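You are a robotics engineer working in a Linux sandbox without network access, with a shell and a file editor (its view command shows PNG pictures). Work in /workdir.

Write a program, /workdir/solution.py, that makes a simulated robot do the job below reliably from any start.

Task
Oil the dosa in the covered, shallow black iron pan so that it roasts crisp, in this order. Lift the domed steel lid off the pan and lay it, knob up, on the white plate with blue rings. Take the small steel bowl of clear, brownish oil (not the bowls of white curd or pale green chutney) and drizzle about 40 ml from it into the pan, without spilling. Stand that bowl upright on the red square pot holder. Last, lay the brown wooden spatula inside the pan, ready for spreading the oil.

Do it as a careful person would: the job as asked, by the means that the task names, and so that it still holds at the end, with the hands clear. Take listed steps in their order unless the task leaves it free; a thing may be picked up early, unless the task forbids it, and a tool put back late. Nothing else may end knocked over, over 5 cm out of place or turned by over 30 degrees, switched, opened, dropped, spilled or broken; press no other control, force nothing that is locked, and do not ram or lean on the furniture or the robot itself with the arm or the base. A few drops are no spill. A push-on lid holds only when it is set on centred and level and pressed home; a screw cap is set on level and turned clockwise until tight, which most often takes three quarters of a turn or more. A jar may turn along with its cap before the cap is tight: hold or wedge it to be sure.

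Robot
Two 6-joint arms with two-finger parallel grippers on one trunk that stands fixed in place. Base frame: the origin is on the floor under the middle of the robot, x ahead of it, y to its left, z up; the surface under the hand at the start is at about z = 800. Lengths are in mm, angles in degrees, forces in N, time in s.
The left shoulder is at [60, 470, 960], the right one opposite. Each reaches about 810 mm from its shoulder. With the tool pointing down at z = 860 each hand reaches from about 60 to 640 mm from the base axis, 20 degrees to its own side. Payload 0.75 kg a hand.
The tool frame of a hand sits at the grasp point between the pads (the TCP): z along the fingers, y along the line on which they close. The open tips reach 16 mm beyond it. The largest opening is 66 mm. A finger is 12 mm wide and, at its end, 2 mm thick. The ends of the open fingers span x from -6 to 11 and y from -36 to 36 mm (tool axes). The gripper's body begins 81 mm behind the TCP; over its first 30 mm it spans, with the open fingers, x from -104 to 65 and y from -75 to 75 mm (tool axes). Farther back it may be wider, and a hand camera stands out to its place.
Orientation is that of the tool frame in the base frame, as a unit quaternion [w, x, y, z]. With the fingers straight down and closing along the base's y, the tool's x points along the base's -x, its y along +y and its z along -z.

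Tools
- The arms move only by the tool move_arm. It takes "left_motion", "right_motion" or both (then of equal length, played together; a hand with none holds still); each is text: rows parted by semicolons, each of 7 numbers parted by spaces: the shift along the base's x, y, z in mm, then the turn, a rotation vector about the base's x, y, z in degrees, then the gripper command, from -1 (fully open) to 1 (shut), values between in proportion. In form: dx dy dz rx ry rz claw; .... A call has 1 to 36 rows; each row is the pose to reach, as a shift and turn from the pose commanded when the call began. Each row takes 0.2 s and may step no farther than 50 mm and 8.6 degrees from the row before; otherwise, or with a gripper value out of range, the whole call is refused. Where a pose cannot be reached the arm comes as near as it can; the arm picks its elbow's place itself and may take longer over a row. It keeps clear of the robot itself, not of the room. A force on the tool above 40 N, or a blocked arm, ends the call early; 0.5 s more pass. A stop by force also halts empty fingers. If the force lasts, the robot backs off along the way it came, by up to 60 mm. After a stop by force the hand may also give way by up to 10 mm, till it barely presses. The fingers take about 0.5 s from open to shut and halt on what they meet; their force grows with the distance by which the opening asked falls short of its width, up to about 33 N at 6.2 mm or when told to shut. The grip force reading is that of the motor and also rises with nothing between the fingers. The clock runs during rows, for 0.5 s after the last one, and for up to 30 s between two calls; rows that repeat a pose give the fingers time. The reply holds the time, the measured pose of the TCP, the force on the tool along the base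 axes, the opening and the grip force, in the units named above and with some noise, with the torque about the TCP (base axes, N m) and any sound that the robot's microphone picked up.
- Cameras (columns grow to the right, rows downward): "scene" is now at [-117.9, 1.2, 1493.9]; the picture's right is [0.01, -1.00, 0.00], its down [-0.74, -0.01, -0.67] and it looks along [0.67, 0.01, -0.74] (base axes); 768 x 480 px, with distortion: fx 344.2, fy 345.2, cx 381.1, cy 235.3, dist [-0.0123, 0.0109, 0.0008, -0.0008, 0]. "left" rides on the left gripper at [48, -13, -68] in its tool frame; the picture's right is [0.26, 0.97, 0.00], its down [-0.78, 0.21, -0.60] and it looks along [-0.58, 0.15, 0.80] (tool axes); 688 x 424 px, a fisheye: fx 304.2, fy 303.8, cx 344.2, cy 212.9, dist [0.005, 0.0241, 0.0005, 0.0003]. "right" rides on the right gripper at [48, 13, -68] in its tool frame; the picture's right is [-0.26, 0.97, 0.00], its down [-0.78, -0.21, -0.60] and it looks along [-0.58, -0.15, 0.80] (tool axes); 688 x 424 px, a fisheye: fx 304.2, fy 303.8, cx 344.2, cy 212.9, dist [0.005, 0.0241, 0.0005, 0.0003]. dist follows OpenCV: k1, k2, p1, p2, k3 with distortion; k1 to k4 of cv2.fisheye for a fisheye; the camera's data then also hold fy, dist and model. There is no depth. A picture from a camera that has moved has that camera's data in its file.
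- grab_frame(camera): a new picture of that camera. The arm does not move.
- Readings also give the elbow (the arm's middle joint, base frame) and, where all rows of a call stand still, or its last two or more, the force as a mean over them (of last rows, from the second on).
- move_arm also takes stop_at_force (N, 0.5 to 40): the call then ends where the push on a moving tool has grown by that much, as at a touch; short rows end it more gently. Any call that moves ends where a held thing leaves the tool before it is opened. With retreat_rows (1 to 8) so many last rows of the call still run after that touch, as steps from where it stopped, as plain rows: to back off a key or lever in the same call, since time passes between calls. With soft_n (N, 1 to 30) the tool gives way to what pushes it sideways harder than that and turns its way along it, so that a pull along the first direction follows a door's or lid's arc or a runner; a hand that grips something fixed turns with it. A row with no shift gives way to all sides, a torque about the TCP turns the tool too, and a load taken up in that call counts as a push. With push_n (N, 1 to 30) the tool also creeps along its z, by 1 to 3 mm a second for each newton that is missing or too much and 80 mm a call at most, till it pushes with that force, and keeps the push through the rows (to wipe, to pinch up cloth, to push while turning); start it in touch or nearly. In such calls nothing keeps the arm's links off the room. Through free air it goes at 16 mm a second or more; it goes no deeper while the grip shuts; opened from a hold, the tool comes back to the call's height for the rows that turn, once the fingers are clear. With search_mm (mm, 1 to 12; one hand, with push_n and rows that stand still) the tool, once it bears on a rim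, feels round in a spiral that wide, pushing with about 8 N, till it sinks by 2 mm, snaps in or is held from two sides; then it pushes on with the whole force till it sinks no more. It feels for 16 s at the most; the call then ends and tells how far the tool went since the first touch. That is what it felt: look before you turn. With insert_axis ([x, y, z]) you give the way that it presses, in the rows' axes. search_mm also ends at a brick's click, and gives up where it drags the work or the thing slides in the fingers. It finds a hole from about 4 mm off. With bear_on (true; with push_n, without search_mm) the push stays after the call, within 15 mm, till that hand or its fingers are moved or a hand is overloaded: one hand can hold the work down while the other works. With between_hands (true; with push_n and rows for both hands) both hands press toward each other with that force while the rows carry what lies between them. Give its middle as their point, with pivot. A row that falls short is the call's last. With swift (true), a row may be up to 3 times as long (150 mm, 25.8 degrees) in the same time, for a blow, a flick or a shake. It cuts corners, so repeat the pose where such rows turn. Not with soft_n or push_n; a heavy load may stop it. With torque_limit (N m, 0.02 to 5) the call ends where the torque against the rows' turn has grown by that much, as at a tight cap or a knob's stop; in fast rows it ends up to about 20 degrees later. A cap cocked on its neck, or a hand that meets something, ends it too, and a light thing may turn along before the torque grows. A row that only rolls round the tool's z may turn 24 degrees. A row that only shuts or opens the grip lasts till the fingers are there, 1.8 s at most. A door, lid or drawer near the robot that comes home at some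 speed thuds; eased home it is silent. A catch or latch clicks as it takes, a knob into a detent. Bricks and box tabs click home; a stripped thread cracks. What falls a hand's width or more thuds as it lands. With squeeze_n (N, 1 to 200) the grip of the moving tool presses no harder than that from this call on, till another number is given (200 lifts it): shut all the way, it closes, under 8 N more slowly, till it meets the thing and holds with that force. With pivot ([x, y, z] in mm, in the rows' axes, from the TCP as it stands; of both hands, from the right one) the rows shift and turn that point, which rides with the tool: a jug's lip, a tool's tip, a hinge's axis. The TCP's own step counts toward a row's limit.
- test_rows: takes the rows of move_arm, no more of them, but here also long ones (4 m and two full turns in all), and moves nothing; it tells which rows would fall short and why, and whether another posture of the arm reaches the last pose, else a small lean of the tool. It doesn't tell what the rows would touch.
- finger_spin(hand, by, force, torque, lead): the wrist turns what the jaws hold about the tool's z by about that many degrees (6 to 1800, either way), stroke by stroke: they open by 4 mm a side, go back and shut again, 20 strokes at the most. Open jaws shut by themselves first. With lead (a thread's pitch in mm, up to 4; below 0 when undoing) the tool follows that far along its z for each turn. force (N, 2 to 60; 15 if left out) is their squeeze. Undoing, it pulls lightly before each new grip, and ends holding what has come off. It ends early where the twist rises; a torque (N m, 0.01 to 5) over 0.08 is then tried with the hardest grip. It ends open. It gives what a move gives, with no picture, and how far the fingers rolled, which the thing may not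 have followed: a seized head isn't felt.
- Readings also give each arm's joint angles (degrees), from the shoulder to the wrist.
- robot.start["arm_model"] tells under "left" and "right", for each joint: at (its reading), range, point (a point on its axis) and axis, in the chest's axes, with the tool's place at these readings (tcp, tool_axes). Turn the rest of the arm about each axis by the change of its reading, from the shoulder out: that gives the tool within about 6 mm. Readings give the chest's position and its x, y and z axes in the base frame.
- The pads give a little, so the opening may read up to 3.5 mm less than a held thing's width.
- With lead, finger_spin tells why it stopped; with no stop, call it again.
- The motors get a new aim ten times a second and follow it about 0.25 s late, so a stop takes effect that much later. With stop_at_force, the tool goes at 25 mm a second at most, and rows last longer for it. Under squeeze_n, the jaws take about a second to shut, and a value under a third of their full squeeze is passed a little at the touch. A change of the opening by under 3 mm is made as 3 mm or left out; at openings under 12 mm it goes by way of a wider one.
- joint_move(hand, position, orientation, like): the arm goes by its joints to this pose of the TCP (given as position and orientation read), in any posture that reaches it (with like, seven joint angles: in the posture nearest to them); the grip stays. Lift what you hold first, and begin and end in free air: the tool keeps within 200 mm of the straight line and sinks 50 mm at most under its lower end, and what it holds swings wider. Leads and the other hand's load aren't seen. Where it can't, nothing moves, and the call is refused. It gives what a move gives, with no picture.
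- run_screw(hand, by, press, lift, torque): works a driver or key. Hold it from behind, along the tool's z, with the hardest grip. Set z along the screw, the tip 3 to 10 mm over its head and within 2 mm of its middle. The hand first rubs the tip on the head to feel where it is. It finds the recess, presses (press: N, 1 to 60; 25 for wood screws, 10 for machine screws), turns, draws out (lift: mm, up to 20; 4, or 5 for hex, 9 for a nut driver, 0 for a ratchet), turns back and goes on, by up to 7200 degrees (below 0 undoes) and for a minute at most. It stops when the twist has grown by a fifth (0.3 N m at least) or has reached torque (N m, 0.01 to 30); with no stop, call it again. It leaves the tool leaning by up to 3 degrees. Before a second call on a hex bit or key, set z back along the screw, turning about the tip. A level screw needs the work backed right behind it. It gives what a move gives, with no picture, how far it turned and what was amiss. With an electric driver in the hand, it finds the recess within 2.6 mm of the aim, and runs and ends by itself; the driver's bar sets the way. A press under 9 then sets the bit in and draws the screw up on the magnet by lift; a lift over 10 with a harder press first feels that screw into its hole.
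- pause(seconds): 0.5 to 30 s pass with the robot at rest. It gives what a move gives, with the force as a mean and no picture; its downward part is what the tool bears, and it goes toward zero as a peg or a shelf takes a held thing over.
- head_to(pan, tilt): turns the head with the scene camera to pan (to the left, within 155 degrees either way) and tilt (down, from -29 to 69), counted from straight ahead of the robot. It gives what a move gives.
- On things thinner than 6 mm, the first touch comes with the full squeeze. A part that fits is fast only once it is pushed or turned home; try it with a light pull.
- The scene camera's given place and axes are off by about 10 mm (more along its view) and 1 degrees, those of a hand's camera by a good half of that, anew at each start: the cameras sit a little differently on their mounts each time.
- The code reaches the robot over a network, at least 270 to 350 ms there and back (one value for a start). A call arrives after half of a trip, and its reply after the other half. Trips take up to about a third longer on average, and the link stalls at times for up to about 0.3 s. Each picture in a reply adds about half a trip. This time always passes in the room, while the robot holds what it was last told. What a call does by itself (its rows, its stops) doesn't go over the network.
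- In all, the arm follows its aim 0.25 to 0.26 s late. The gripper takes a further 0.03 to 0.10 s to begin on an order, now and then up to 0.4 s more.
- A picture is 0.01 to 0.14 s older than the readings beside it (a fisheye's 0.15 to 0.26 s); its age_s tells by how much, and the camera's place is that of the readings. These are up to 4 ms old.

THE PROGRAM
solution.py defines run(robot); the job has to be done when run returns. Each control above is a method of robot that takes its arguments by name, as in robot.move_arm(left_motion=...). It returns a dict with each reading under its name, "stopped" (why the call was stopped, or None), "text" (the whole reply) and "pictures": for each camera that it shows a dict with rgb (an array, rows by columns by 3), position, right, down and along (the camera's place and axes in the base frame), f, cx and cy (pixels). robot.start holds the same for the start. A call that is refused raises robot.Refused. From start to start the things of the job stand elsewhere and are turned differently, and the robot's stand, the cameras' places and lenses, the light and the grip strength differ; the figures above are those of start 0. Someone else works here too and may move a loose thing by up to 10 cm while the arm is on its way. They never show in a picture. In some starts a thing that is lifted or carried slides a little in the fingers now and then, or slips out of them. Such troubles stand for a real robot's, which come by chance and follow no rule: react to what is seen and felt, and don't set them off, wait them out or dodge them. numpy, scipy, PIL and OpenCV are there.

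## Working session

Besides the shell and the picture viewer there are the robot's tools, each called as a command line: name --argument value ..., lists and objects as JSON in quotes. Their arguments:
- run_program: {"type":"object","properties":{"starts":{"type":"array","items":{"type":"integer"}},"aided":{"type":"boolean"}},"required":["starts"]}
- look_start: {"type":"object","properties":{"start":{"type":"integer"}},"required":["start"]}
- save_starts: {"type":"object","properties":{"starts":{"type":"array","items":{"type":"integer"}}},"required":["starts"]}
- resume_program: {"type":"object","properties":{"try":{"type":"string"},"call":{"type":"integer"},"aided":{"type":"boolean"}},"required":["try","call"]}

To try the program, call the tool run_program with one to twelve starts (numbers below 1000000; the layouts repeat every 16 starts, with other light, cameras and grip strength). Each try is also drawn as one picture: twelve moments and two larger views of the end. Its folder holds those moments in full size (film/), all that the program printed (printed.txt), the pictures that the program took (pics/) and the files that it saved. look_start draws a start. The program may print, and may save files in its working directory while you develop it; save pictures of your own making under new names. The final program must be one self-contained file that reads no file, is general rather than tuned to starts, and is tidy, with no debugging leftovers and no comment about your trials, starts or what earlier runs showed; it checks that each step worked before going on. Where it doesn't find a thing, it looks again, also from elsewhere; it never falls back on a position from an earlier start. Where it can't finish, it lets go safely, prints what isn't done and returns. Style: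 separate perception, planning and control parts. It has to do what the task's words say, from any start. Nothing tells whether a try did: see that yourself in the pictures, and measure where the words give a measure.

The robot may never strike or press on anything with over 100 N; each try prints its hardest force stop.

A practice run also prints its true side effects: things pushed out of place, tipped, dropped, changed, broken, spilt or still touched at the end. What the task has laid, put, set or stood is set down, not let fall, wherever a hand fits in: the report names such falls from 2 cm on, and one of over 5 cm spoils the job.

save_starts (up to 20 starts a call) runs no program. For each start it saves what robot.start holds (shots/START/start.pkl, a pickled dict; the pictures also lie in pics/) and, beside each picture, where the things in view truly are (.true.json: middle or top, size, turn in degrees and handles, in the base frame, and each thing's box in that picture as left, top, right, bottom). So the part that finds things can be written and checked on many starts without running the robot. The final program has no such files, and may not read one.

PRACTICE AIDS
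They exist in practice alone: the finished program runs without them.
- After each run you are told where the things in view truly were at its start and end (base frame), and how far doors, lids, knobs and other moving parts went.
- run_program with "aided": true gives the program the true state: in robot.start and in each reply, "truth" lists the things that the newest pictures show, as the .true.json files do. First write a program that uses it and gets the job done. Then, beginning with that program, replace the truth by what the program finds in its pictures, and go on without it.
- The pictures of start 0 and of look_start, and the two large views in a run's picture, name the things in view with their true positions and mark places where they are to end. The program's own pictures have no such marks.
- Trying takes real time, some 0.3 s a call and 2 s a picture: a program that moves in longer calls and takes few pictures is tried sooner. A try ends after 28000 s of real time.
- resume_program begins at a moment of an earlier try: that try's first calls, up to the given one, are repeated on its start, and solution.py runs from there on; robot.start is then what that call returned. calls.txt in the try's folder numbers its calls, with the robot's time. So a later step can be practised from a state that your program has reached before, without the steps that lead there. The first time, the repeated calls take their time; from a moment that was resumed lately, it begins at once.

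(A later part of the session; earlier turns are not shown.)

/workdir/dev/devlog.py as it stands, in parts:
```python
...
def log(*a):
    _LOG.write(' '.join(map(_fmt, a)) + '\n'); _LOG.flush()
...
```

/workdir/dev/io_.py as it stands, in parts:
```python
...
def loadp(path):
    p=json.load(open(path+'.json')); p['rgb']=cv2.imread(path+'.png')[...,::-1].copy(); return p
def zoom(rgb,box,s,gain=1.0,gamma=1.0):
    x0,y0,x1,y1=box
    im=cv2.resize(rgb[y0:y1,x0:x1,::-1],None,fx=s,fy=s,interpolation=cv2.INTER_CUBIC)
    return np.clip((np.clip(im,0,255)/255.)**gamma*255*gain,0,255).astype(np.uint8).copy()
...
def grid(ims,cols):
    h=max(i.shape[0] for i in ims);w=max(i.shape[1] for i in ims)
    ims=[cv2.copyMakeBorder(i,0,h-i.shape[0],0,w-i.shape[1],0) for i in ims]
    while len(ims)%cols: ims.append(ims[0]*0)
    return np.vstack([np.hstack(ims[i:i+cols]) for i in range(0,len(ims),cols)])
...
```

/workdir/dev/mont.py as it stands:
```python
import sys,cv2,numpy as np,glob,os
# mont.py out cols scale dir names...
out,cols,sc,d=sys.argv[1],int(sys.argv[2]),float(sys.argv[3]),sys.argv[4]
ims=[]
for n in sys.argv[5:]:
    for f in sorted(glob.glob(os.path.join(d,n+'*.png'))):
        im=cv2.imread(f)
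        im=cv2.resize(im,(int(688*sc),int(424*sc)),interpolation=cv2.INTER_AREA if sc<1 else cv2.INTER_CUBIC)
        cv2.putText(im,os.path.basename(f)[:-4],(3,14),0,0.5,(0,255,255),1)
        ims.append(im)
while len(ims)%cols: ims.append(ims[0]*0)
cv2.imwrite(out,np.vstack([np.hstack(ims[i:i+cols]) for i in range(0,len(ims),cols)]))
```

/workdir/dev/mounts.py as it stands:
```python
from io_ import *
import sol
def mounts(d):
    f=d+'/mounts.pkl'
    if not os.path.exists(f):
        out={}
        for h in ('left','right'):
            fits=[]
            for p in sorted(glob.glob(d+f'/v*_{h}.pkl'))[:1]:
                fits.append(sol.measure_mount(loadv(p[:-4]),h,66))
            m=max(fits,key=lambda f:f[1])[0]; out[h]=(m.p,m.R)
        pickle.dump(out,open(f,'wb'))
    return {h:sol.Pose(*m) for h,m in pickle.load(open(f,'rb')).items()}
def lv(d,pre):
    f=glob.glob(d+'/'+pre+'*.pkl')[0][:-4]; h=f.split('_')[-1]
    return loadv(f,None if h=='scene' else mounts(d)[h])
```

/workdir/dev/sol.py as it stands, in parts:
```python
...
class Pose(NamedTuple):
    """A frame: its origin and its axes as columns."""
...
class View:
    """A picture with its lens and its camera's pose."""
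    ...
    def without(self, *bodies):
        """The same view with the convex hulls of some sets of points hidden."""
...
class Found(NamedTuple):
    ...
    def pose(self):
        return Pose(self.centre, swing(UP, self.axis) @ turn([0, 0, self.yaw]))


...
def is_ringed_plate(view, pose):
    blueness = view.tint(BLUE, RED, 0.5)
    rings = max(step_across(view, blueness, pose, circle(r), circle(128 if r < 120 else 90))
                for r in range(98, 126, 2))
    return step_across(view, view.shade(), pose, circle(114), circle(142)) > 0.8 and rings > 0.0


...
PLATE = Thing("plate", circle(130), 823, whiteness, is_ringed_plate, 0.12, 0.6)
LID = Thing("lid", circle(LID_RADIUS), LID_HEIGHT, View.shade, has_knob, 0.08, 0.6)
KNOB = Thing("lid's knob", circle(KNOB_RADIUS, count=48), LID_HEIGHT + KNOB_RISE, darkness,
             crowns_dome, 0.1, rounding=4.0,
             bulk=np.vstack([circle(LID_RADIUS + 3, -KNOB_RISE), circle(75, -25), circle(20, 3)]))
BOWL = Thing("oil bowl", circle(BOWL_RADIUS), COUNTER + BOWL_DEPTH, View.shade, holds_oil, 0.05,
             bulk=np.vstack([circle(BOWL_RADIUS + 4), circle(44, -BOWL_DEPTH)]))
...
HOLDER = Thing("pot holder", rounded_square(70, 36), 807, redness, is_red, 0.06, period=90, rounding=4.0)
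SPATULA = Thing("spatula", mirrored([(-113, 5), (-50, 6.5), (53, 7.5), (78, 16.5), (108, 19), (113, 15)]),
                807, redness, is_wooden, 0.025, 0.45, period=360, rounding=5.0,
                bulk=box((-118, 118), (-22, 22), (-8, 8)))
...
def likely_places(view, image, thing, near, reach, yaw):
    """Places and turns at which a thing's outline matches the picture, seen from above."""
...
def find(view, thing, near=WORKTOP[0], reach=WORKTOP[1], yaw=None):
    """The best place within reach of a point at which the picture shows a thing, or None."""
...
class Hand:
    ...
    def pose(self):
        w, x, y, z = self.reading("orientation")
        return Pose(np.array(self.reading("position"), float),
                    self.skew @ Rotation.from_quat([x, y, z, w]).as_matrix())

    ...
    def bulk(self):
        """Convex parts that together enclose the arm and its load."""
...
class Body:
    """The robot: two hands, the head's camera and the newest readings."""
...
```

```bash
cd /workdir; cat > dev/lg.sh <<'E'
#!/bin/bash
# lg.sh run [from to]: short log
f=$(ls -d /workdir/runs/$1*/log.txt | tail -1)
if [ -z "$2" ]; then grep -v "^  #.* \(move\|paus\|head\)" $f | grep -v "^  #.* pic" | cut -c1-190
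else awk -v a=$2 -v b=$3 '{ if (match($0,/^  #[0-9]+/)) n=substr($0,4,RLENGTH-3)+0; if (n>=a && n<=b) print }' $f | sed 's/ q \[[^]]*\]//; s/  */ /g' | cut -c1-180; fi
E
chmod +x dev/lg.sh; dev/lg.sh 014_start24; dev/lg.sh 014_start24 56 135
```

```text
mount left [-5.9 -0.6 12.7] 1.0
mount right [-4.3  1.8  3.3] 0.99
located plate <[371.7 301.  823. ] tilt [-0.   0.1] sup 1.00 yaw 0>
sighted plate <[376.3 296.4 832.4] tilt [-1.   3.4] sup 1.00 yaw 0>
located plate <[371.7 301.  823. ] tilt [-0.   0.1] sup 1.00 yaw 0>
surveyed plate [372.8 307.8 826.8]
located lid <[391.7 -10.  824. ] tilt [0.1 0.1] sup 0.99 yaw 0>
sighted lid <[389.9  -6.1 826.3] tilt [0.9 0. ] sup 0.92 yaw 0>
homing lid's knob <[396.9  -5.9 883.3] tilt [ 0.6 -0.6] sup 0.82 yaw 0>
followed plate None
followed plate None
lies lid's knob <[357.7 286.3 880.5] tilt [0. 0.] sup 0.83 yaw 0> 20.29
located pot holder <[ 453.4 -381.3  807. ] tilt [-0.2  0.1] sup 0.91 yaw -2>
sighted pot holder <[ 455.7 -372.4  817.7] tilt [2.1 1.2] sup 0.87 yaw 86>
located pot holder <[ 453.4 -381.2  807. ] tilt [-0.2  0.1] sup 0.89 yaw -2>
surveyed pot holder [ 463.2 -368.3  823.4]
located pan with the dosa <[394.4  -9.8 806. ] tilt [ 0.  -0.1] sup 0.89 yaw 0>
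sighted pan with the dosa <[402.9   0.5 825.8] tilt [-3.2 -1.9] sup 0.65 yaw 0>
located pan with the dosa <[394.4  -9.9 806. ] tilt [ 0.  -0.1] sup 0.89 yaw 0>
surveyed pan with the dosa [392.2  -5.8 817.8]
located oil bowl <[ 675.  -170.8  861. ] tilt [-0.2  0. ] sup 0.77 yaw 0>
sighted oil bowl <[ 680.7 -166.2  865.2] tilt [-1.7  1.7] sup 0.94 yaw 0>
homing oil bowl <[ 683.8 -164.   861.8] tilt [-0.2  0.8] sup 0.98 yaw 0>
homing oil bowl <[ 685.2 -163.5  861.5] tilt [0.2 0. ] sup 0.85 yaw 0>
TROUBLE the oil bowl is slipping
located pot holder <[ 452.8 -380.1  807. ] tilt [-0.2  0.1] sup 0.94 yaw 85>
sighted pot holder <[ 440.  -369.9  820.9] tilt [ 7.2 -0.5] sup 0.85 yaw -2>
located pot holder <[ 453.  -380.2  807. ] tilt [-0.2  0.1] sup 0.94 yaw 86>
surveyed pot holder [ 464.1 -371.6  836.3]
located pan with the dosa <[394.5  -9.8 806. ] tilt [ 0.  -0.1] sup 0.90 yaw 0>
sighted pan with the dosa <[410.9   9.  818.3] tilt [-6.7 -5.1] sup 0.63 yaw 0>
located pan with the dosa <[394.4  -9.8 806. ] tilt [ 0.  -0.1] sup 0.90 yaw 0>
surveyed pan with the dosa [410.9   9.  818.3]
sighted oil bowl <[ 692.7 -155.8  879.6] tilt [-6.9 -0.6] sup 0.94 yaw 0>
homing oil bowl <[ 682.2 -159.7  861.6] tilt [-0.3  1. ] sup 0.99 yaw 0>
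homing oil bowl <[ 684.  -158.8  861.7] tilt [0.1 0.1] sup 0.84 yaw 0>
followed pan with the dosa <[394.4 -10.2 806. ] tilt [-0. -0.] sup 0.98 yaw 0>
gauge <[395.8  30.9 908.1] tilt [-3.  -7.8] sup 0.86 yaw 0> off [ 0.1 -3.4 11.5] read [0.  0.2] depth 20.41 [-2.7 -0.4] 0.92
gauge <[397.1  29.9 907.9] tilt [-2.9 -0.3] sup 0.89 yaw 0> off [ 0.4 -4.8 10.9] read [-0.1 -0.1] depth 20.72 [-1.8 -0.3] 1.0
followed pan with the dosa <[394.6 -10.2 806. ] tilt [-0. -0.] sup 0.98 yaw 0>
gauge <[397.4  29.7 909.6] tilt [-2.7 -0.5] sup 0.88 yaw 0> off [ 0.3 -4.5 11.2] read [ 0.1 -0.2] depth 22.3 [-1.8 -0.3] 1.0
POUR asked 29.63 reached 29.55 poured 8.59 bias -1.36
followed pan with the dosa <[394.7 -10.2 806. ] tilt [-0. -0.] sup 0.98 yaw 0>
gauge <[396.7  28.8 908.2] tilt [-3.  -0.3] sup 0.86 yaw 0> off [ 0.2 -4.4 11.6] read [-0.2 -0.1] depth 25.89 [-1.9 -0.3] 1.0
POUR asked 33.69 reached 33.76 poured 28.15 bias -1.87
followed pan with the dosa <[394.1 -11.4 806. ] tilt [ 0. -0.] sup 0.88 yaw 0>
TROUBLE the oil bowl is slipping
located pot holder <[ 453.1 -381.2  807. ] tilt [-0.2  0.1] sup 0.89 yaw -2>
sighted pot holder <[ 438.  -371.   815.8] tilt [ 1.4 -2.8] sup 0.89 yaw 88>
located pot holder <[ 453.4 -381.2  807. ] tilt [-0.1  0.1] sup 0.92 yaw -3>
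surveyed pot holder [ 443. -381.  817.]
located pan with the dosa <[390.7  -5.7 806. ] tilt [-0.2 -0. ] sup 0.89 yaw 0>
sighted pan with the dosa <[381.2  -2.5 816.2] tilt [-3.4  0.1] sup 0.56 yaw 0>
located pan with the dosa <[390.4  -5.  806. ] tilt [-0.2 -0. ] sup 0.86 yaw 0>
surveyed pan with the dosa [369.5  -2.1 812.8]
sighted oil bowl <[358.6  34.3 862.7] tilt [1.7 1.3] sup 0.82 yaw 0>
homing oil bowl <[371.7  31.1 866.2] tilt [0.1 0.1] sup 0.79 yaw 0>
homing oil bowl <[371.8  30.5 866.1] tilt [-0.   0.1] sup 0.79 yaw 0>
homing oil bowl <[379.5  35.5 862. ] tilt [-1.3 -1.1] sup 0.63 yaw 0>
TROUBLE the oil bowl is not where it was seen
located pot holder <[ 453.4 -381.4  807. ] tilt [-0.2  0.1] sup 0.89 yaw -2>
sighted pot holder <[ 433.6 -375.1  818.8] tilt [3.2 0.3] sup 0.87 yaw -2>
located pot holder <[ 452.7 -380.   807. ] tilt [-0.2  0.1] sup 0.92 yaw 85>
surveyed pot holder [ 444.7 -374.1  825. ]
located pan with the dosa <[390.6  -4.9 806. ] tilt [-0.2 -0. ] sup 0.88 yaw 0>
sighted pan with the dosa <[394.5   6.7 815.8] tilt [-2.3 -2.8] sup 0.54 yaw 0>
located pan with the dosa <[391.   -5.4 806. ] tilt [-0.2 -0. ] sup 0.89 yaw 0>
surveyed pan with the dosa [386.4  -3.1 807.5]
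located oil bowl <[ 650.  -246.5  861. ] tilt [-0.  0.] sup 0.59 yaw 0>
sighted oil bowl None
TROUBLE the oil bowl is not where it was seen
located pot holder <[ 453.1 -380.3  807. ] tilt [-0.2  0.1] sup 0.95 yaw 86>
sighted pot holder <[ 443.6 -384.2  818.8] tilt [6.4 2.2] sup 0.86 yaw -2>
located pot holder <[ 453.4 -381.3  807. ] tilt [-0.1  0.1] sup 0.91 yaw -3>
surveyed pot holder [ 464.9 -376.8  833.9]
located pan with the dosa <[391.   -5.4 806. ] tilt [-0.2 -0. ] sup 0.89 yaw 0>
sighted pan with the dosa <[409.6   5.5 821.2] tilt [-5.8 -2.6] sup 0.49 yaw 0>
located pan with the dosa <[391.   -5.5 806. ] tilt [-0.2 -0. ] sup 0.89 yaw 0>
surveyed pan with the dosa [389.4  -3.5 807.7]
located oil bowl <[ 649.9 -246.5  861. ] tilt [-0.  0.] sup 0.59 yaw 0>
sighted oil bowl None
TROUBLE the oil bowl is not where it was seen
 #56 move l 10 t 112.2 [372.1, 307.7, 923.9] hd -55.2 lean 18.9 yz -1.7 F [2.6, -0.7, -9.1] w 64.5 0.0 
 #57 move l 13 t 115.6 [305.9, 458.9, 1125.0] hd -0.0 lean 20.3 yz -2.1 F [1.7, -0.6, -7.1] w 64.5 0.1 
 #58 pic scene ('steel oil', [688.0, -166.0, 831.0], 0) ('wooden sp', [272.0, -348.0, 807.0], 0)
followed plate None
lies lid's knob <[357.7 286.3 880.5] tilt [0. 0.] sup 0.83 yaw 0> 20.29
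 #59 pic scene ('steel oil', [688.0, -166.0, 831.0], 0) ('wooden sp', [272.0, -348.0, 807.0], 0)
located pot holder <[ 453.4 -381.3 807. ] tilt [-0.2 0.1] sup 0.91 yaw -2>
 #60 move r 6 t 121.7 [328.7, -409.5, 1021.6] hd 12.5 lean 8.3 yz -0.1 F [-0.5, -1.4, 3.0] w 66.0 0.1 
 #61 pic right ('steel oil', [688.0, -166.0, 831.0], 0) ('wooden sp', [272.0, -348.0, 807.0], 0)
sighted pot holder <[ 455.7 -372.4 817.7] tilt [2.1 1.2] sup 0.87 yaw 86>
 #62 move r 6 t 125.2 [300.4, -458.5, 1118.6] hd 0.3 lean 18.0 yz -1.2 F [1.3, 1.8, -8.7] w 66.0 0.0 
 #63 pic scene ('steel oil', [688.0, -166.0, 831.0], 0) ('wooden sp', [272.0, -348.0, 807.0], 0)
located pot holder <[ 453.4 -381.2 807. ] tilt [-0.2 0.1] sup 0.89 yaw -2>
surveyed pot holder [ 463.2 -368.3 823.4]
 #64 pic scene ('steel oil', [688.0, -166.0, 831.0], 0) ('wooden sp', [272.0, -348.0, 807.0], 0)
located pan with the dosa <[394.4 -9.8 806. ] tilt [ 0. -0.1] sup 0.89 yaw 0>
 #65 move r 14 t 134.3 [317.2, -112.6, 1014.1] hd 53.7 lean 5.7 yz 1.0 F [-9.3, -15.4, -6.8] w 66.0 0.0 
 #66 pic right ('steel oil', [688.0, -166.0, 831.0], 0) ('wooden sp', [272.0, -348.0, 807.0], 0)
sighted pan with the dosa <[402.9 0.5 825.8] tilt [-3.2 -1.9] sup 0.65 yaw 0>
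 #67 move r 14 t 139.2 [298.7, -457.8, 1123.6] hd 0.1 lean 21.4 yz 0.8 F [2.4, 2.1, -6.1] w 66.0 0.0 
 #68 pic scene ('steel oil', [688.0, -166.0, 831.0], 0) ('wooden sp', [272.0, -348.0, 807.0], 0)
located pan with the dosa <[394.4 -9.9 806. ] tilt [ 0. -0.1] sup 0.89 yaw 0>
surveyed pan with the dosa [392.2 -5.8 817.8]
 #69 pic scene ('steel oil', [688.0, -166.0, 831.0], 0) ('wooden sp', [272.0, -348.0, 807.0], 0)
located oil bowl <[ 675. -170.8 861. ] tilt [-0.2 0. ] sup 0.77 yaw 0>
 #70 move r 14 t 147.8 [541.9, -231.3, 1013.3] hd 34.8 lean 25.6 yz 0.6 F [-16.8, -7.9, -6.0] w 66.0 0.0 
 #71 pic right ('steel oil', [688.0, -166.0, 831.0], 0) ('wooden sp', [272.0, -348.0, 807.0], 0)
sighted oil bowl <[ 680.7 -166.2 865.2] tilt [-1.7 1.7] sup 0.94 yaw 0>
 #72 move r 3 t 150.7 [541.8, -230.8, 1013.9] hd 35.1 lean 25.7 yz 0.5 F [-6.4, -3.8, -0.9] w 40.0 0.0 
 #73 move r 11 t 153.8 [610.7, -162.3, 925.7] hd 45.0 lean 45.8 yz -2.1 F [-17.0, -7.8, 1.9] w 40.0 0.1 
 #74 pic right ('steel oil', [688.0, -166.0, 831.0], 0) ('wooden sp', [272.0, -348.0, 807.0], 0)
homing oil bowl <[ 683.8 -164. 861.8] tilt [-0.2 0.8] sup 0.98 yaw 0>
 #75 move r 6 t 156.8 [645.6, -139.7, 886.4] hd 45.0 lean 46.3 yz -3.6 F [-20.8, -10.4, 1.5] w 40.0 0.0 
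 #76 pic right ('steel oil', [688.0, -166.0, 831.0], 0) ('wooden sp', [272.0, -348.0, 807.0], 0)
homing oil bowl <[ 685.2 -163.5 861.5] tilt [0.2 0. ] sup 0.85 yaw 0>
 #77 move r 4 t 159.8 [653.5, -131.3, 873.5] hd 44.8 lean 45.8 yz -3.2 F [-22.4, -11.1, 1.4] w 40.0 0.1 
 #78 move r 5 t 161.7 [652.7, -130.9, 853.5] hd 44.9 lean 45.8 yz -3.1 F [5.7, 3.3, 5.9] w 40.0 0.1 
 #79 move r 3 t 163.3 [653.0, -131.9, 852.5] hd 45.2 lean 45.6 yz -3.8 F [-9.4, -4.4, 5.5] w 7.7 31.7 
 #80 move r 7 t 165.6 [651.4, -130.7, 863.0] hd 45.1 lean 45.5 yz -9.8 F [23.5, 12.3, -8.5] w 3.7 31.7 
TROUBLE the oil bowl is slipping
 #81 move r 2 t 166.8 [651.0, -130.2, 863.5] hd 45.1 lean 45.5 yz -9.7 F [21.7, 11.5, -10.0] w 4.2 32.4 
 #82 move r 3 t 168.2 [649.4, -132.3, 858.8] hd 44.9 lean 45.2 yz -9.9 F [11.7, 3.6, 0.3] w 4.2 31.8 
 #83 move r 3 t 169.6 [649.9, -132.2, 858.6] hd 44.9 lean 45.5 yz -10.0 F [9.1, 4.3, 0.9] w 4.2 31.8 
 #84 move r 3 t 171.0 [650.0, -132.1, 858.0] hd 44.9 lean 45.7 yz -10.1 F [7.9, 3.8, 2.2] w 4.2 31.8 
 #85 move r 3 t 172.4 [650.3, -131.8, 858.2] hd 44.7 lean 46.0 yz -10.1 F [3.9, 1.8, 3.0] w 4.2 31.9 
 #86 move r 2 t 173.6 [650.1, -131.6, 857.8] hd 44.9 lean 46.0 yz -10.2 F [8.5, 4.5, 0.4] w 4.2 31.4 
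 #87 move r 3 t 175.2 [649.8, -131.3, 857.5] hd 45.0 lean 46.0 yz -10.1 F [8.5, 3.6, 0.4] w 38.1 0.0 
 #88 move r 10 t 178.0 [651.5, -130.3, 913.0] hd 45.1 lean 46.3 yz -10.4 F [-1.8, -0.7, -9.3] w 38.1 0.1 
 #89 move r 20 t 182.8 [308.4, -458.5, 1148.5] hd -0.5 lean 24.3 yz -3.0 F [1.6, -2.3, -9.2] w 66.0 0.1 
 #90 pic scene ('steel oil', [686.0, -162.0, 831.0], 0) ('wooden sp', [272.0, -348.0, 807.0], 0)
located pot holder <[ 452.8 -380.1 807. ] tilt [-0.2 0.1] sup 0.94 yaw 85>
 #91 move r 6 t 187.6 [327.0, -408.5, 1019.6] hd 12.7 lean 10.3 yz -2.4 F [0.8, -0.6, 7.0] w 66.0 0.0 
 #92 pic right ('steel oil', [686.0, -162.0, 831.0], 0) ('wooden sp', [272.0, -348.0, 807.0], 0)
sighted pot holder <[ 440. -369.9 820.9] tilt [ 7.2 -0.5] sup 0.85 yaw -2>
 #93 move r 6 t 190.9 [299.6, -458.3, 1118.9] hd 0.4 lean 15.8 yz -1.2 F [1.2, 0.8, -9.1] w 66.0 0.0 
 #94 pic scene ('steel oil', [686.0, -162.0, 831.0], 0) ('wooden sp', [272.0, -348.0, 807.0], 0)
located pot holder <[ 453. -380.2 807. ] tilt [-0.2 0.1] sup 0.94 yaw 86>
surveyed pot holder [ 464.1 -371.6 836.3]
 #95 pic scene ('steel oil', [686.0, -162.0, 831.0], 0) ('wooden sp', [272.0, -348.0, 807.0], 0)
located pan with the dosa <[394.5 -9.8 806. ] tilt [ 0. -0.1] sup 0.90 yaw 0>
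 #96 move r 14 t 199.5 [318.1, -114.1, 1014.3] hd 52.9 lean 5.1 yz 2.9 F [-10.3, -13.8, -7.4] w 66.0 0.1 
 #97 pic right ('steel oil', [686.0, -162.0, 831.0], 0) ('wooden sp', [272.0, -348.0, 807.0], 0)
sighted pan with the dosa <[410.9 9. 818.3] tilt [-6.7 -5.1] sup 0.63 yaw 0>
 #98 move r 14 t 204.3 [298.5, -457.7, 1122.2] hd 0.4 lean 16.4 yz -1.6 F [2.2, 2.5, -9.0] w 66.0 0.0 
 #99 pic scene ('steel oil', [686.0, -162.0, 831.0], 0) ('wooden sp', [272.0, -348.0, 807.0], 0)
located pan with the dosa <[394.4 -9.8 806. ] tilt [ 0. -0.1] sup 0.90 yaw 0>
surveyed pan with the dosa [410.9 9. 818.3]
 #100 move r 14 t 210.1 [549.8, -222.5, 1015.2] hd 34.5 lean 20.2 yz 2.0 F [-20.3, -10.2, -7.9] w 66.0 0.0 
 #101 pic right ('steel oil', [686.0, -162.0, 831.0], 0) ('wooden sp', [272.0, -348.0, 807.0], 0)
sighted oil bowl <[ 692.7 -155.8 879.6] tilt [-6.9 -0.6] sup 0.94 yaw 0>
 #102 move r 3 t 212.7 [550.0, -222.1, 1015.3] hd 34.7 lean 20.4 yz 1.9 F [-12.8, -5.7, -2.6] w 40.0 0.1 
 #103 move r 11 t 215.7 [610.4, -158.2, 926.7] hd 45.0 lean 46.1 yz -2.1 F [3.6, 0.2, 5.7] w 40.0 0.0 
 #104 pic right ('steel oil', [686.0, -162.0, 831.0], 0) ('wooden sp', [272.0, -348.0, 807.0], 0)
homing oil bowl <[ 682.2 -159.7 861.6] tilt [-0.3 1. ] sup 0.99 yaw 0>
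 #105 move r 6 t 218.7 [641.4, -135.4, 882.9] hd 44.8 lean 45.6 yz -3.0 F [-18.1, -10.6, 2.5] w 40.0 0.0 
 #106 move r 2 t 219.9 [643.0, -132.6, 885.9] hd 45.0 lean 46.0 yz -3.6 F [-17.4, -10.0, 1.8] w 40.0 0.1 
 #107 pic right ('steel oil', [686.0, -162.0, 831.0], 0) ('wooden sp', [272.0, -348.0, 807.0], 0)
homing oil bowl <[ 684. -158.8 861.7] tilt [0.1 0.1] sup 0.84 yaw 0>
 #108 move r 4 t 222.8 [652.9, -126.8, 875.3] hd 44.8 lean 46.2 yz -3.4 F [-23.2, -10.8, 2.2] w 40.0 0.1 
 #109 move r 6 t 224.8 [651.8, -126.3, 853.6] hd 45.0 lean 46.1 yz -3.2 F [5.9, 2.7, 5.2] w 40.0 0.1 
 #110 move r 3 t 226.4 [651.8, -126.5, 853.5] hd 45.4 lean 46.1 yz -3.6 F [3.1, 1.0, 4.7] w 7.7 32.2 
 #111 move r 7 t 228.6 [650.6, -127.9, 863.7] hd 44.7 lean 45.6 yz -9.4 F [24.1, 12.1, -8.9] w 5.7 31.5 
 #112 move r 4 t 230.2 [651.9, -126.4, 877.0] hd 45.5 lean 46.6 yz -10.6 F [16.3, 7.8, -9.9] w 4.2 31.8 
 #113 move r 6 t 232.2 [629.3, -126.4, 880.8] hd 45.3 lean 46.9 yz -10.8 F [23.8, 12.3, -7.2] w 4.2 32.1 
 #114 move r 6 t 234.2 [603.0, -125.8, 880.4] hd 45.7 lean 47.0 yz -10.5 F [21.1, 13.1, -8.0] w 4.2 31.5 
 #115 move r 5 t 236.0 [578.4, -128.9, 882.8] hd 49.0 lean 47.1 yz -10.4 F [18.0, 9.9, -7.9] w 4.2 31.9 
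 #116 move r 6 t 238.0 [553.0, -130.8, 886.1] hd 53.4 lean 46.9 yz -10.9 F [17.2, 8.9, -8.9] w 4.2 32.4 
 #117 move r 6 t 240.0 [525.7, -133.3, 889.2] hd 58.0 lean 46.3 yz -10.4 F [11.8, 6.2, -10.0] w 4.2 31.9 
 #118 move r 5 t 241.8 [509.1, -119.9, 890.2] hd 61.6 lean 46.1 yz -10.4 F [16.5, 8.9, -9.8] w 4.2 32.0 
 #119 move r 5 t 243.7 [491.9, -105.0, 890.1] hd 67.3 lean 46.0 yz -10.6 F [15.3, 10.4, -9.4] w 4.2 32.0 
 #120 move r 5 t 245.5 [475.1, -93.7, 888.2] hd 72.0 lean 44.8 yz -10.2 F [1.1, 1.9, -10.6] w 4.2 32.0 
 #121 move r 6 t 247.5 [459.2, -73.4, 890.9] hd 74.2 lean 45.4 yz -10.6 F [11.7, 6.8, -9.6] w 4.2 32.0 
 #122 move r 5 t 249.3 [445.1, -61.6, 890.2] hd 76.7 lean 45.1 yz -10.7 F [3.3, 1.7, -8.4] w 4.2 31.9 
 #123 move r 6 t 251.3 [427.5, -44.3, 891.3] hd 78.5 lean 45.4 yz -10.5 F [-5.6, -5.6, 0.6] w 4.2 32.0 
 #124 move r 5 t 253.1 [414.1, -29.1, 892.3] hd 81.1 lean 44.7 yz -10.6 F [-12.6, -12.0, -0.6] w 4.2 32.5 
 #125 move r 6 t 255.1 [397.2, -13.0, 889.8] hd 83.6 lean 44.9 yz -10.5 F [-11.8, -11.8, 0.5] w 4.2 32.1 
 #126 move r 5 t 256.9 [382.4, 3.1, 889.4] hd 85.2 lean 44.7 yz -10.2 F [-11.1, -13.3, -0.3] w 4.2 31.3 
 #127 move r 5 t 258.7 [367.5, 19.1, 889.8] hd 87.9 lean 44.5 yz -10.3 F [-7.7, -9.5, 1.3] w 4.2 32.3 
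 #128 move r 5 t 260.5 [353.0, 34.3, 890.2] hd 89.7 lean 44.3 yz -10.2 F [-10.0, -13.3, 0.5] w 4.2 32.3 
 #129 move r 2 t 261.7 [351.3, 35.4, 890.1] hd 90.0 lean 44.4 yz -10.2 F [3.1, 2.6, 2.0] w 4.2 32.0 
 #130 pic scene ('steel oil', [396.0, 36.0, 869.0], 9) ('wooden sp', [272.0, -348.0, 807.0], 0)
followed pan with the dosa <[394.4 -10.2 806. ] tilt [-0. -0.] sup 0.98 yaw 0>
 #131 move l 28 t 269.0 [385.1, 132.4, 998.5] hd -80.0 lean 29.6 yz -1.7 F [-10.2, 9.1, -3.1] w 64.5 0.0 
 #132 move l 2 t 270.3 [388.1, 129.9, 1009.0] hd -80.6 lean 30.0 yz -0.9 F [1.3, -2.0, -8.3] w 64.5 0.0 
 #133 pic left ('steel oil', [395.0, 35.0, 867.0], 8) ('wooden sp', [272.0, -348.0, 807.0], 0)
gauge <[395.8 30.9 908.1] tilt [-3. -7.8] sup 0.86 yaw 0> off [ 0.1 -3.4 11.5] read [0. 0.2] depth 20.41 [-2.7 -0.4] 0.92
 #134 move r 7 t 275.2 [352.6, 34.5, 889.3] hd 88.4 lean 37.2 yz -10.1 F [-10.6, -15.0, -1.8] w 4.2 31.9 
 #135 move r 2 t 276.5 [351.1, 36.1, 888.9] hd 88.5 lean 37.1 yz -10.0 F [-10.8, -17.3, -1.5] w 4.2 32.6 
```

```bash
cd /workdir; cat >> dev/mounts.py <<'E'
class _R:
    def __init__(s,start): s.start=start
def body_at(v):
    st=pickle.load(open('/workdir/shots/0/start.pkl','rb'))
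    b=sol.Body(_R(st)); b.readings.update(v.rd); return b
def show_hidden(v):
    im=v.rgb.copy(); c,_=cv2.findContours(v.hidden.astype(np.uint8),cv2.RETR_LIST,cv2.CHAIN_APPROX_NONE)
    cv2.drawContours(im,c,-1,(0,255,0),1); return im
E
cat > dev/t31.py <<'E'
from mounts import *
from sol import *
d='runs/014_start24'
L=open(d+'/log.txt').read().split('\n')
ns=[int(L[i-1].split()[0][1:]) for i,l in enumerate(L) if l.startswith('followed')][:3]
ims=[]
for n,box_ in zip(ns,[(180,170,380,330),(180,170,380,330),(310,170,510,330)]):
    v=lv(d,f'v{n:03d}'); b=body_at(v)
    parts=b.left.bulk()+b.right.bulk()
    if n==ns[0]: parts.append(KNOB.bulk+b.left.pose.p+[0,0,1])
    if n==ns[1]: parts.append(KNOB.bulk+[357.7,286.3,880.5])
    w=v.without(*[p-[1,7,0] for p in parts])
    ims.append(zoom(show_hidden(w),box_,3))
    if n in ns[:2]:
        im=PLATE.image(w); print(likely_places(w,im,PLATE,np.array([371.7,301,823]),(125,125),None)[:2], is_ringed_plate(w,Pose(np.array([371.7,301,823]),np.eye(3))))
cv2.imwrite('/tmp/m.png',grid(ims,3))
E
python3 dev/t31.py; dev/lg.sh 014_start24 150 200
```

```text
[Found(centre=array([374.7, 304. , 823. ]), axis=array([0., 0., 1.]), support=np.float32(0.979267), yaw=np.float64(0.0)), Found(centre=array([390.7, 316. , 823. ]), axis=array([0., 0., 1.]), support=np.float32(0.48898804), yaw=np.float64(0.0))] False
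[Found(centre=array([370.7, 300. , 823. ]), axis=array([0., 0., 1.]), support=np.float32(0.9904748), yaw=np.float64(0.0)), Found(centre=array([382.7, 316. , 823. ]), axis=array([0., 0., 1.]), support=np.float32(0.31106263), yaw=np.float64(0.0))] True
 #150 paus r 1 t 317.3 [363.5, 35.4, 942.6] hd 87.3 lean 42.8 yz 23.9 F [-12.3, -10.8, -1.2] w 4.2 31.7 
 #151 move r 13 t 320.7 [349.3, 34.8, 891.0] hd 89.6 lean 36.0 yz -9.1 F [13.3, 17.2, -6.1] w 4.2 32.2 
 #152 move r 2 t 321.9 [351.2, 34.8, 888.2] hd 88.5 lean 36.9 yz -10.0 F [12.9, 17.3, -5.9] w 4.2 32.4 
 #153 paus r 1 t 324.7 [350.9, 34.7, 888.5] hd 88.4 lean 37.1 yz -10.0 F [10.9, 14.8, -5.1] w 4.2 32.0 
 #154 pic left ('steel oil', [395.0, 29.0, 867.0], 1) ('wooden sp', [272.0, -348.0, 807.0], 0)
gauge <[396.7 28.8 908.2] tilt [-3. -0.3] sup 0.86 yaw 0> off [ 0.2 -4.4 11.6] read [-0.2 -0.1] depth 25.89 [-1.9 -0.3] 1.0
POUR asked 33.69 reached 33.76 poured 28.15 bias -1.87
 #155 pic scene ('steel oil', [395.0, 29.0, 868.0], 2) ('wooden sp', [272.0, -348.0, 807.0], 0)
followed pan with the dosa <[394.1 -11.4 806. ] tilt [ 0. -0.] sup 0.88 yaw 0>
 #156 move r 16 t 333.0 [362.0, 35.6, 938.3] hd 86.2 lean 40.6 yz 18.7 F [-15.7, -15.7, -4.6] w 4.2 31.5 
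 #157 move r 11 t 336.0 [363.9, 35.6, 942.8] hd 87.1 lean 42.7 yz 24.0 F [-16.8, -16.7, -4.0] w 4.2 32.0 
 #158 move r 5 t 337.8 [364.9, 34.5, 944.8] hd 87.5 lean 44.1 yz 26.2 F [-17.3, -15.9, -4.1] w 4.0 32.5 
TROUBLE the oil bowl is slipping
 #159 move r 9 t 340.4 [364.1, 33.6, 900.2] hd 87.7 lean 44.0 yz 26.1 F [4.2, 3.7, 3.6] w 4.0 31.6 
 #160 move r 3 t 341.8 [364.1, 33.4, 896.7] hd 87.6 lean 43.9 yz 26.1 F [3.3, 2.8, 3.7] w 4.0 32.0 
 #161 move r 3 t 343.2 [363.9, 33.2, 893.7] hd 87.7 lean 43.9 yz 26.2 F [3.6, 3.3, 3.7] w 4.0 31.7 
 #162 move r 3 t 344.6 [364.1, 33.3, 889.5] hd 87.5 lean 43.9 yz 26.2 F [0.3, 0.2, 4.1] w 4.0 32.6 
 #163 move r 3 t 346.0 [363.8, 33.8, 888.5] hd 87.6 lean 44.1 yz 26.0 F [1.6, 2.3, 5.8] w 4.0 32.0 
 #164 move r 3 t 347.4 [364.2, 34.5, 888.6] hd 87.9 lean 44.4 yz 26.0 F [3.0, 2.2, 6.6] w 4.0 32.0 
 #165 move r 3 t 348.9 [363.7, 35.1, 888.4] hd 88.1 lean 44.7 yz 26.0 F [-3.2, -4.2, 6.9] w 4.0 31.8 
 #166 move r 2 t 350.1 [363.7, 35.1, 888.3] hd 88.1 lean 44.6 yz 26.1 F [-2.7, -2.7, 4.3] w 4.0 31.4 
 #167 move r 3 t 351.7 [363.3, 34.8, 888.1] hd 88.0 lean 44.6 yz 26.3 F [-2.4, -1.7, 2.2] w 38.1 0.1 
 #168 move r 10 t 354.5 [364.8, 35.5, 933.6] hd 87.7 lean 44.3 yz 26.5 F [-2.0, -0.3, -8.1] w 38.1 0.1 
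 #169 move r 21 t 359.5 [306.4, -456.8, 1140.1] hd 2.0 lean 22.9 yz -3.6 F [0.4, 2.2, -9.7] w 66.0 0.0 
 #170 move l 18 t 363.9 [304.0, 460.5, 1120.5] hd -0.3 lean 19.3 yz -2.5 F [2.6, -1.1, -7.7] w 64.5 0.1 
 #171 pic scene ('steel oil', [377.0, 31.0, 837.0], 0) ('wooden sp', [272.0, -348.0, 807.0], 0)
located pot holder <[ 453.1 -381.2 807. ] tilt [-0.2 0.1] sup 0.89 yaw -2>
 #172 move r 6 t 368.9 [328.8, -409.3, 1018.6] hd 12.2 lean 10.5 yz -2.7 F [0.5, -0.6, 6.4] w 66.0 0.0 
 #173 pic right ('steel oil', [377.0, 31.0, 837.0], 0) ('wooden sp', [272.0, -348.0, 807.0], 0)
sighted pot holder <[ 438. -371. 815.8] tilt [ 1.4 -2.8] sup 0.89 yaw 88>
 #174 move r 6 t 372.2 [297.5, -459.5, 1118.8] hd 0.1 lean 21.7 yz 1.3 F [1.1, 1.7, -9.4] w 66.0 0.0 
 #175 pic scene ('steel oil', [377.0, 31.0, 837.0], 0) ('wooden sp', [272.0, -348.0, 807.0], 0)
located pot holder <[ 453.4 -381.2 807. ] tilt [-0.1 0.1] sup 0.92 yaw -3>
surveyed pot holder [ 443. -381. 817.]
 #176 pic scene ('steel oil', [377.0, 31.0, 837.0], 0) ('wooden sp', [272.0, -348.0, 807.0], 0)
located pan with the dosa <[390.7 -5.7 806. ] tilt [-0.2 -0. ] sup 0.89 yaw 0>
 #177 move r 15 t 381.2 [315.4, -108.6, 1013.6] hd 54.6 lean 9.5 yz -0.6 F [-10.1, -13.6, -7.6] w 66.0 0.1 
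 #178 pic right ('steel oil', [377.0, 31.0, 837.0], 0) ('wooden sp', [272.0, -348.0, 807.0], 0)
sighted pan with the dosa <[381.2 -2.5 816.2] tilt [-3.4 0.1] sup 0.56 yaw 0>
 #179 move r 15 t 386.0 [298.5, -457.9, 1123.1] hd -0.1 lean 25.2 yz 1.1 F [2.2, 2.7, -8.6] w 66.0 0.0 
 #180 pic scene ('steel oil', [377.0, 31.0, 837.0], 0) ('wooden sp', [272.0, -348.0, 807.0], 0)
located pan with the dosa <[390.4 -5. 806. ] tilt [-0.2 -0. ] sup 0.86 yaw 0>
surveyed pan with the dosa [369.5 -2.1 812.8]
 #181 move r 17 t 392.4 [271.5, -28.7, 1016.4] hd 34.8 lean 29.5 yz -3.3 F [-4.2, -15.7, -3.8] w 66.0 0.0 
 #182 pic right ('steel oil', [377.0, 31.0, 837.0], 0) ('wooden sp', [272.0, -348.0, 807.0], 0)
sighted oil bowl <[358.6 34.3 862.7] tilt [1.7 1.3] sup 0.82 yaw 0>
 #183 move r 3 t 395.1 [271.5, -28.0, 1017.0] hd 34.9 lean 29.7 yz -3.3 F [-2.9, -10.9, -1.6] w 40.0 0.0 
 #184 move r 21 t 400.1 [319.6, -9.6, 931.2] hd -268.0 lean 44.5 yz -2.1 F [-10.2, -10.6, 1.2] w 40.0 0.1 
 #185 pic right ('steel oil', [377.0, 31.0, 837.0], 0) ('wooden sp', [272.0, -348.0, 807.0], 0)
homing oil bowl <[371.7 31.1 866.2] tilt [0.1 0.1] sup 0.79 yaw 0>
 #186 move r 2 t 402.3 [327.5, -13.4, 931.2] hd -268.5 lean 44.9 yz -2.8 F [10.5, 12.0, -1.3] w 40.0 0.0 
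 #187 pic right ('steel oil', [377.0, 31.0, 837.0], 0) ('wooden sp', [272.0, -348.0, 807.0], 0)
homing oil bowl <[371.8 30.5 866.1] tilt [-0. 0.1] sup 0.79 yaw 0>
 #188 move r 5 t 405.2 [323.8, 16.3, 888.5] hd -269.0 lean 44.6 yz -3.1 F [-8.2, -13.2, 3.2] w 40.0 0.0 
 #189 move r 2 t 406.4 [327.9, 20.6, 892.3] hd -269.1 lean 44.7 yz -3.4 F [-10.4, -12.4, 1.3] w 40.0 0.1 
 #190 pic right ('steel oil', [377.0, 31.0, 837.0], 0) ('wooden sp', [272.0, -348.0, 807.0], 0)
homing oil bowl <[379.5 35.5 862. ] tilt [-1.3 -1.1] sup 0.63 yaw 0>
TROUBLE the oil bowl is not where it was seen
 #191 move r 10 t 410.7 [329.5, 21.1, 939.4] hd -269.1 lean 44.4 yz -3.6 F [-1.4, -1.7, -9.6] w 40.0 0.0 
 #192 move r 20 t 415.5 [305.8, -456.6, 1135.4] hd 0.1 lean 23.2 yz -2.1 F [-8.1, 1.6, -11.3] w 66.0 0.1 
 #193 pic scene ('steel oil', [377.0, 31.0, 837.0], 0) ('wooden sp', [272.0, -348.0, 807.0], 0)
located pot holder <[ 453.4 -381.4 807. ] tilt [-0.2 0.1] sup 0.89 yaw -2>
 #194 move r 6 t 420.6 [329.8, -408.9, 1022.6] hd 12.6 lean 11.0 yz -1.1 F [1.3, -1.2, 7.7] w 66.0 0.1 
 #195 pic right ('steel oil', [377.0, 31.0, 837.0], 0) ('wooden sp', [272.0, -348.0, 807.0], 0)
sighted pot holder <[ 433.6 -375.1 818.8] tilt [3.2 0.3] sup 0.87 yaw -2>
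 #196 move r 6 t 423.9 [298.5, -459.6, 1118.9] hd -0.0 lean 20.3 yz -0.7 F [1.5, 3.0, -8.3] w 66.0 0.0 
 #197 pic scene ('steel oil', [377.0, 31.0, 837.0], 0) ('wooden sp', [272.0, -348.0, 807.0], 0)
located pot holder <[ 452.7 -380. 807. ] tilt [-0.2 0.1] sup 0.92 yaw 85>
surveyed pot holder [ 444.7 -374.1 825. ]
 #198 pic scene ('steel oil', [377.0, 31.0, 837.0], 0) ('wooden sp', [272.0, -348.0, 807.0], 0)
located pan with the dosa <[390.6 -4.9 806. ] tilt [-0.2 -0. ] sup 0.88 yaw 0>
 #199 move r 15 t 432.9 [315.5, -108.1, 1014.4] hd 54.2 lean 7.1 yz -0.6 F [-8.9, -14.3, -7.1] w 66.0 0.1 
 #200 pic right ('steel oil', [377.0, 31.0, 837.0], 0) ('wooden sp', [272.0, -348.0, 807.0], 0)
sighted pan with the dosa <[394.5 6.7 815.8] tilt [-2.3 -2.8] sup 0.54 yaw 0>
```

View /tmp/m.png

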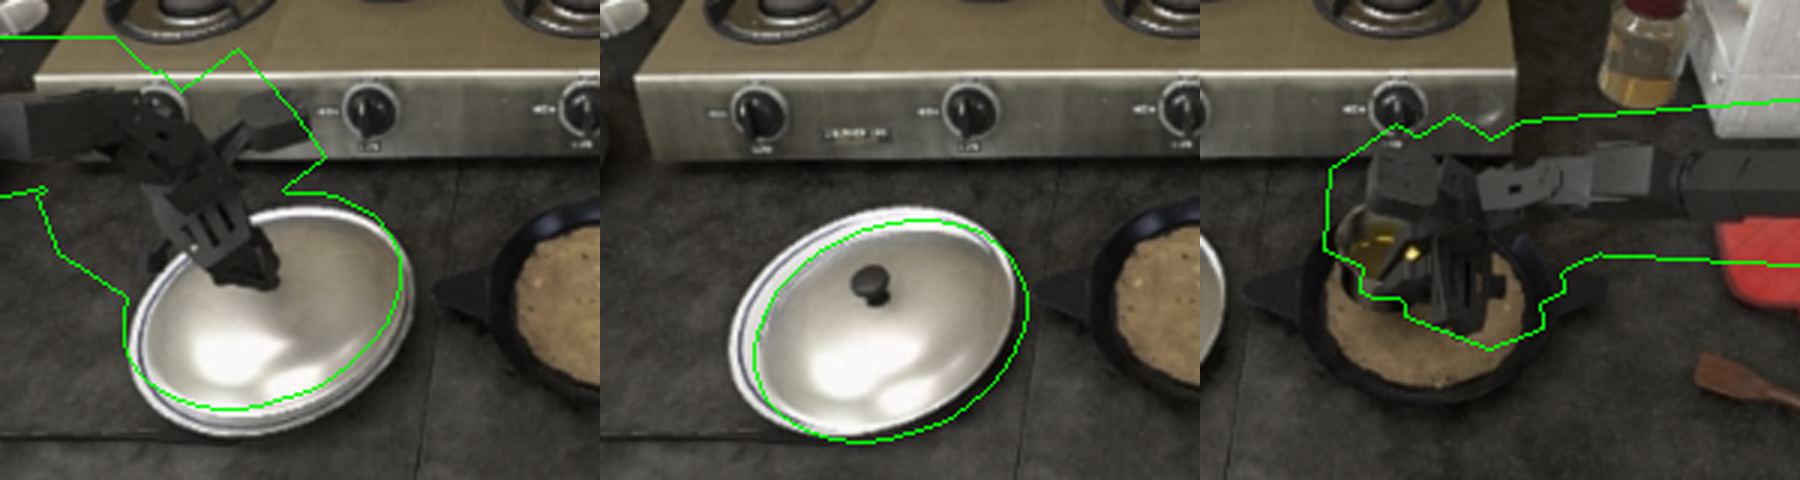

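```bash
cd /workdir; cat > dev/t32.py <<'E'
from io_ import *
from sol import *
import sol
names={'plate':(PLATE,'dinner plate'),'lid':(LID,'steel pan lid'),'bowl':(BOWL,'steel oil bowl'),'holder':(HOLDER,'pot holder'),'spat':(SPATULA,'wooden spatula')}
out={}
for k in range(16):
    f=glob.glob(f'shots/{k}/pics/*scene.png')[0][:-4]
    v=View(loadp(f)); t=json.load(open(f+'.true.json')); t=t if isinstance(t,list) else t['things']; T={o['name']:o for o in t}
    row={}
    for n,(th,tn) in names.items():
        if tn not in T: continue
        r=find(v,th,np.array(T[tn]['centre']),(60,60))
        if r and r.support>0.65: row[n]=(r.centre-T[tn]['centre'])[:2]
    out[k]=row; print(k,*[f'{n} {e}' for n,e in row.items()])
for n in names:
    e=np.array([r[n] for r in out.values() if n in r]); print(n,len(e),e.mean(0),e.std(0))
for a,b in (('plate','lid'),('holder','lid'),('holder','bowl'),('holder','spat')):
    e=np.array([r[a]-r[b] for r in out.values() if a in r and b in r]); print(a,b,len(e),e.mean(0),e.std(0))
E
python3 dev/t32.py
```

```text
0 plate [8.8 2.7] lid [ 4.3 -0.9] bowl [16.  -3.7] holder [19.8 -9.5] spat [ 2.8 -3.8]
1 plate [12.4  2. ] lid [ 16.  -10.3] holder [ 14.1 -32.4]
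2 plate [ 2.8 -3.8] lid [-5.4 -3.5] bowl [-11.7  -4.2] holder [-1.2 -9. ] spat [-9.6  3.2]
3 plate [-5.4 14.2] lid [-9.4 17.2] bowl [-11.6  19.9] holder [-25.1  22.6] spat [-7.7 29.7]
4 plate [ 1.5 -9.7] lid [ -4.  -10.3] bowl [ -3.  -13.6] holder [-16.3  -4.8] spat [ -6.4 -12.2]
5 plate [20.8  3.8] lid [20.9  0. ] bowl [32.1 -0.3] holder [ 35.  -14.2] spat [23.6 -5.7]
6 plate [11.5  5.3] lid [ 2.2 -2.2] bowl [ 7.9 -9.7] holder [-17.5  -0.9] spat [-7.1 -5.7]
7 plate [5.2 9.3] lid [2.3 8.2] bowl [8.3 8.1] holder [ 9.8 -7.1] spat [3.6 6.3]
8 plate [19.9  1.9] lid [14.9 -3.9] bowl [21.7 -6. ] holder [ 27.  -12.6]
9 plate [  9.2 -12.1] lid [  7.4 -13.5] bowl [ 13.6 -14.2] holder [ -3.9 -14.1] spat [  9.1 -16.8]
10 plate [ 5.  -0.2] lid [ 3.8 -1. ] bowl [9.6 0.7] holder [ 3.5 10.7] spat [ 6.5 -1.9]
11 plate [19.  11.7] lid [ 2.8 -1.7] bowl [13.4 -9.3] holder [-15.7   0.3] spat [-8.4 -4.8]
12 plate [ 8.5 -5.8] lid [14.6 -7.2] holder [ 10.4 -11.8] spat [ 22.3 -15.1]
13 plate [ -1.5 -15.2] lid [-10.  -15.6] bowl [-18.4 -20.3] holder [-21.7  -5.6] spat [-14.  -13.4]
14 plate [-22.  -25.6] lid [-19.6 -17.5] bowl [-23.3 -13.6] holder [-8.  -2.4] spat [-10.2 -23. ]
15 plate [-28.7 -15.7] lid [-27.6  -9. ] holder [-13.    3.4] spat [-18.7  -8.4]
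plate 16 [ 4.2 -2.3] [13.3 10.6]
lid 16 [ 0.8 -4.4] [12.7  8.5]
bowl 13 [ 4.2 -5.1] [15.9 10.2]
holder 16 [-0.2 -5.5] [17.6 11.7]
spat 14 [-1.  -5.1] [12.4 12.3]
plate lid 16 [3.4 2.1] [5.4 5.6]
holder lid 16 [-1. -1.] [12.3 10.6]
holder bowl 13 [-5.3  1.5] [13.1  9.6]
holder spat 14 [-2.1  2.1] [10.2  9.7]
```

```bash
cd /workdir; python3 dev/mont.py /tmp/m.png 3 0.8 runs/014_start24 v171 v182 v187 v190 v076 v154
```

```text
(no output)
```

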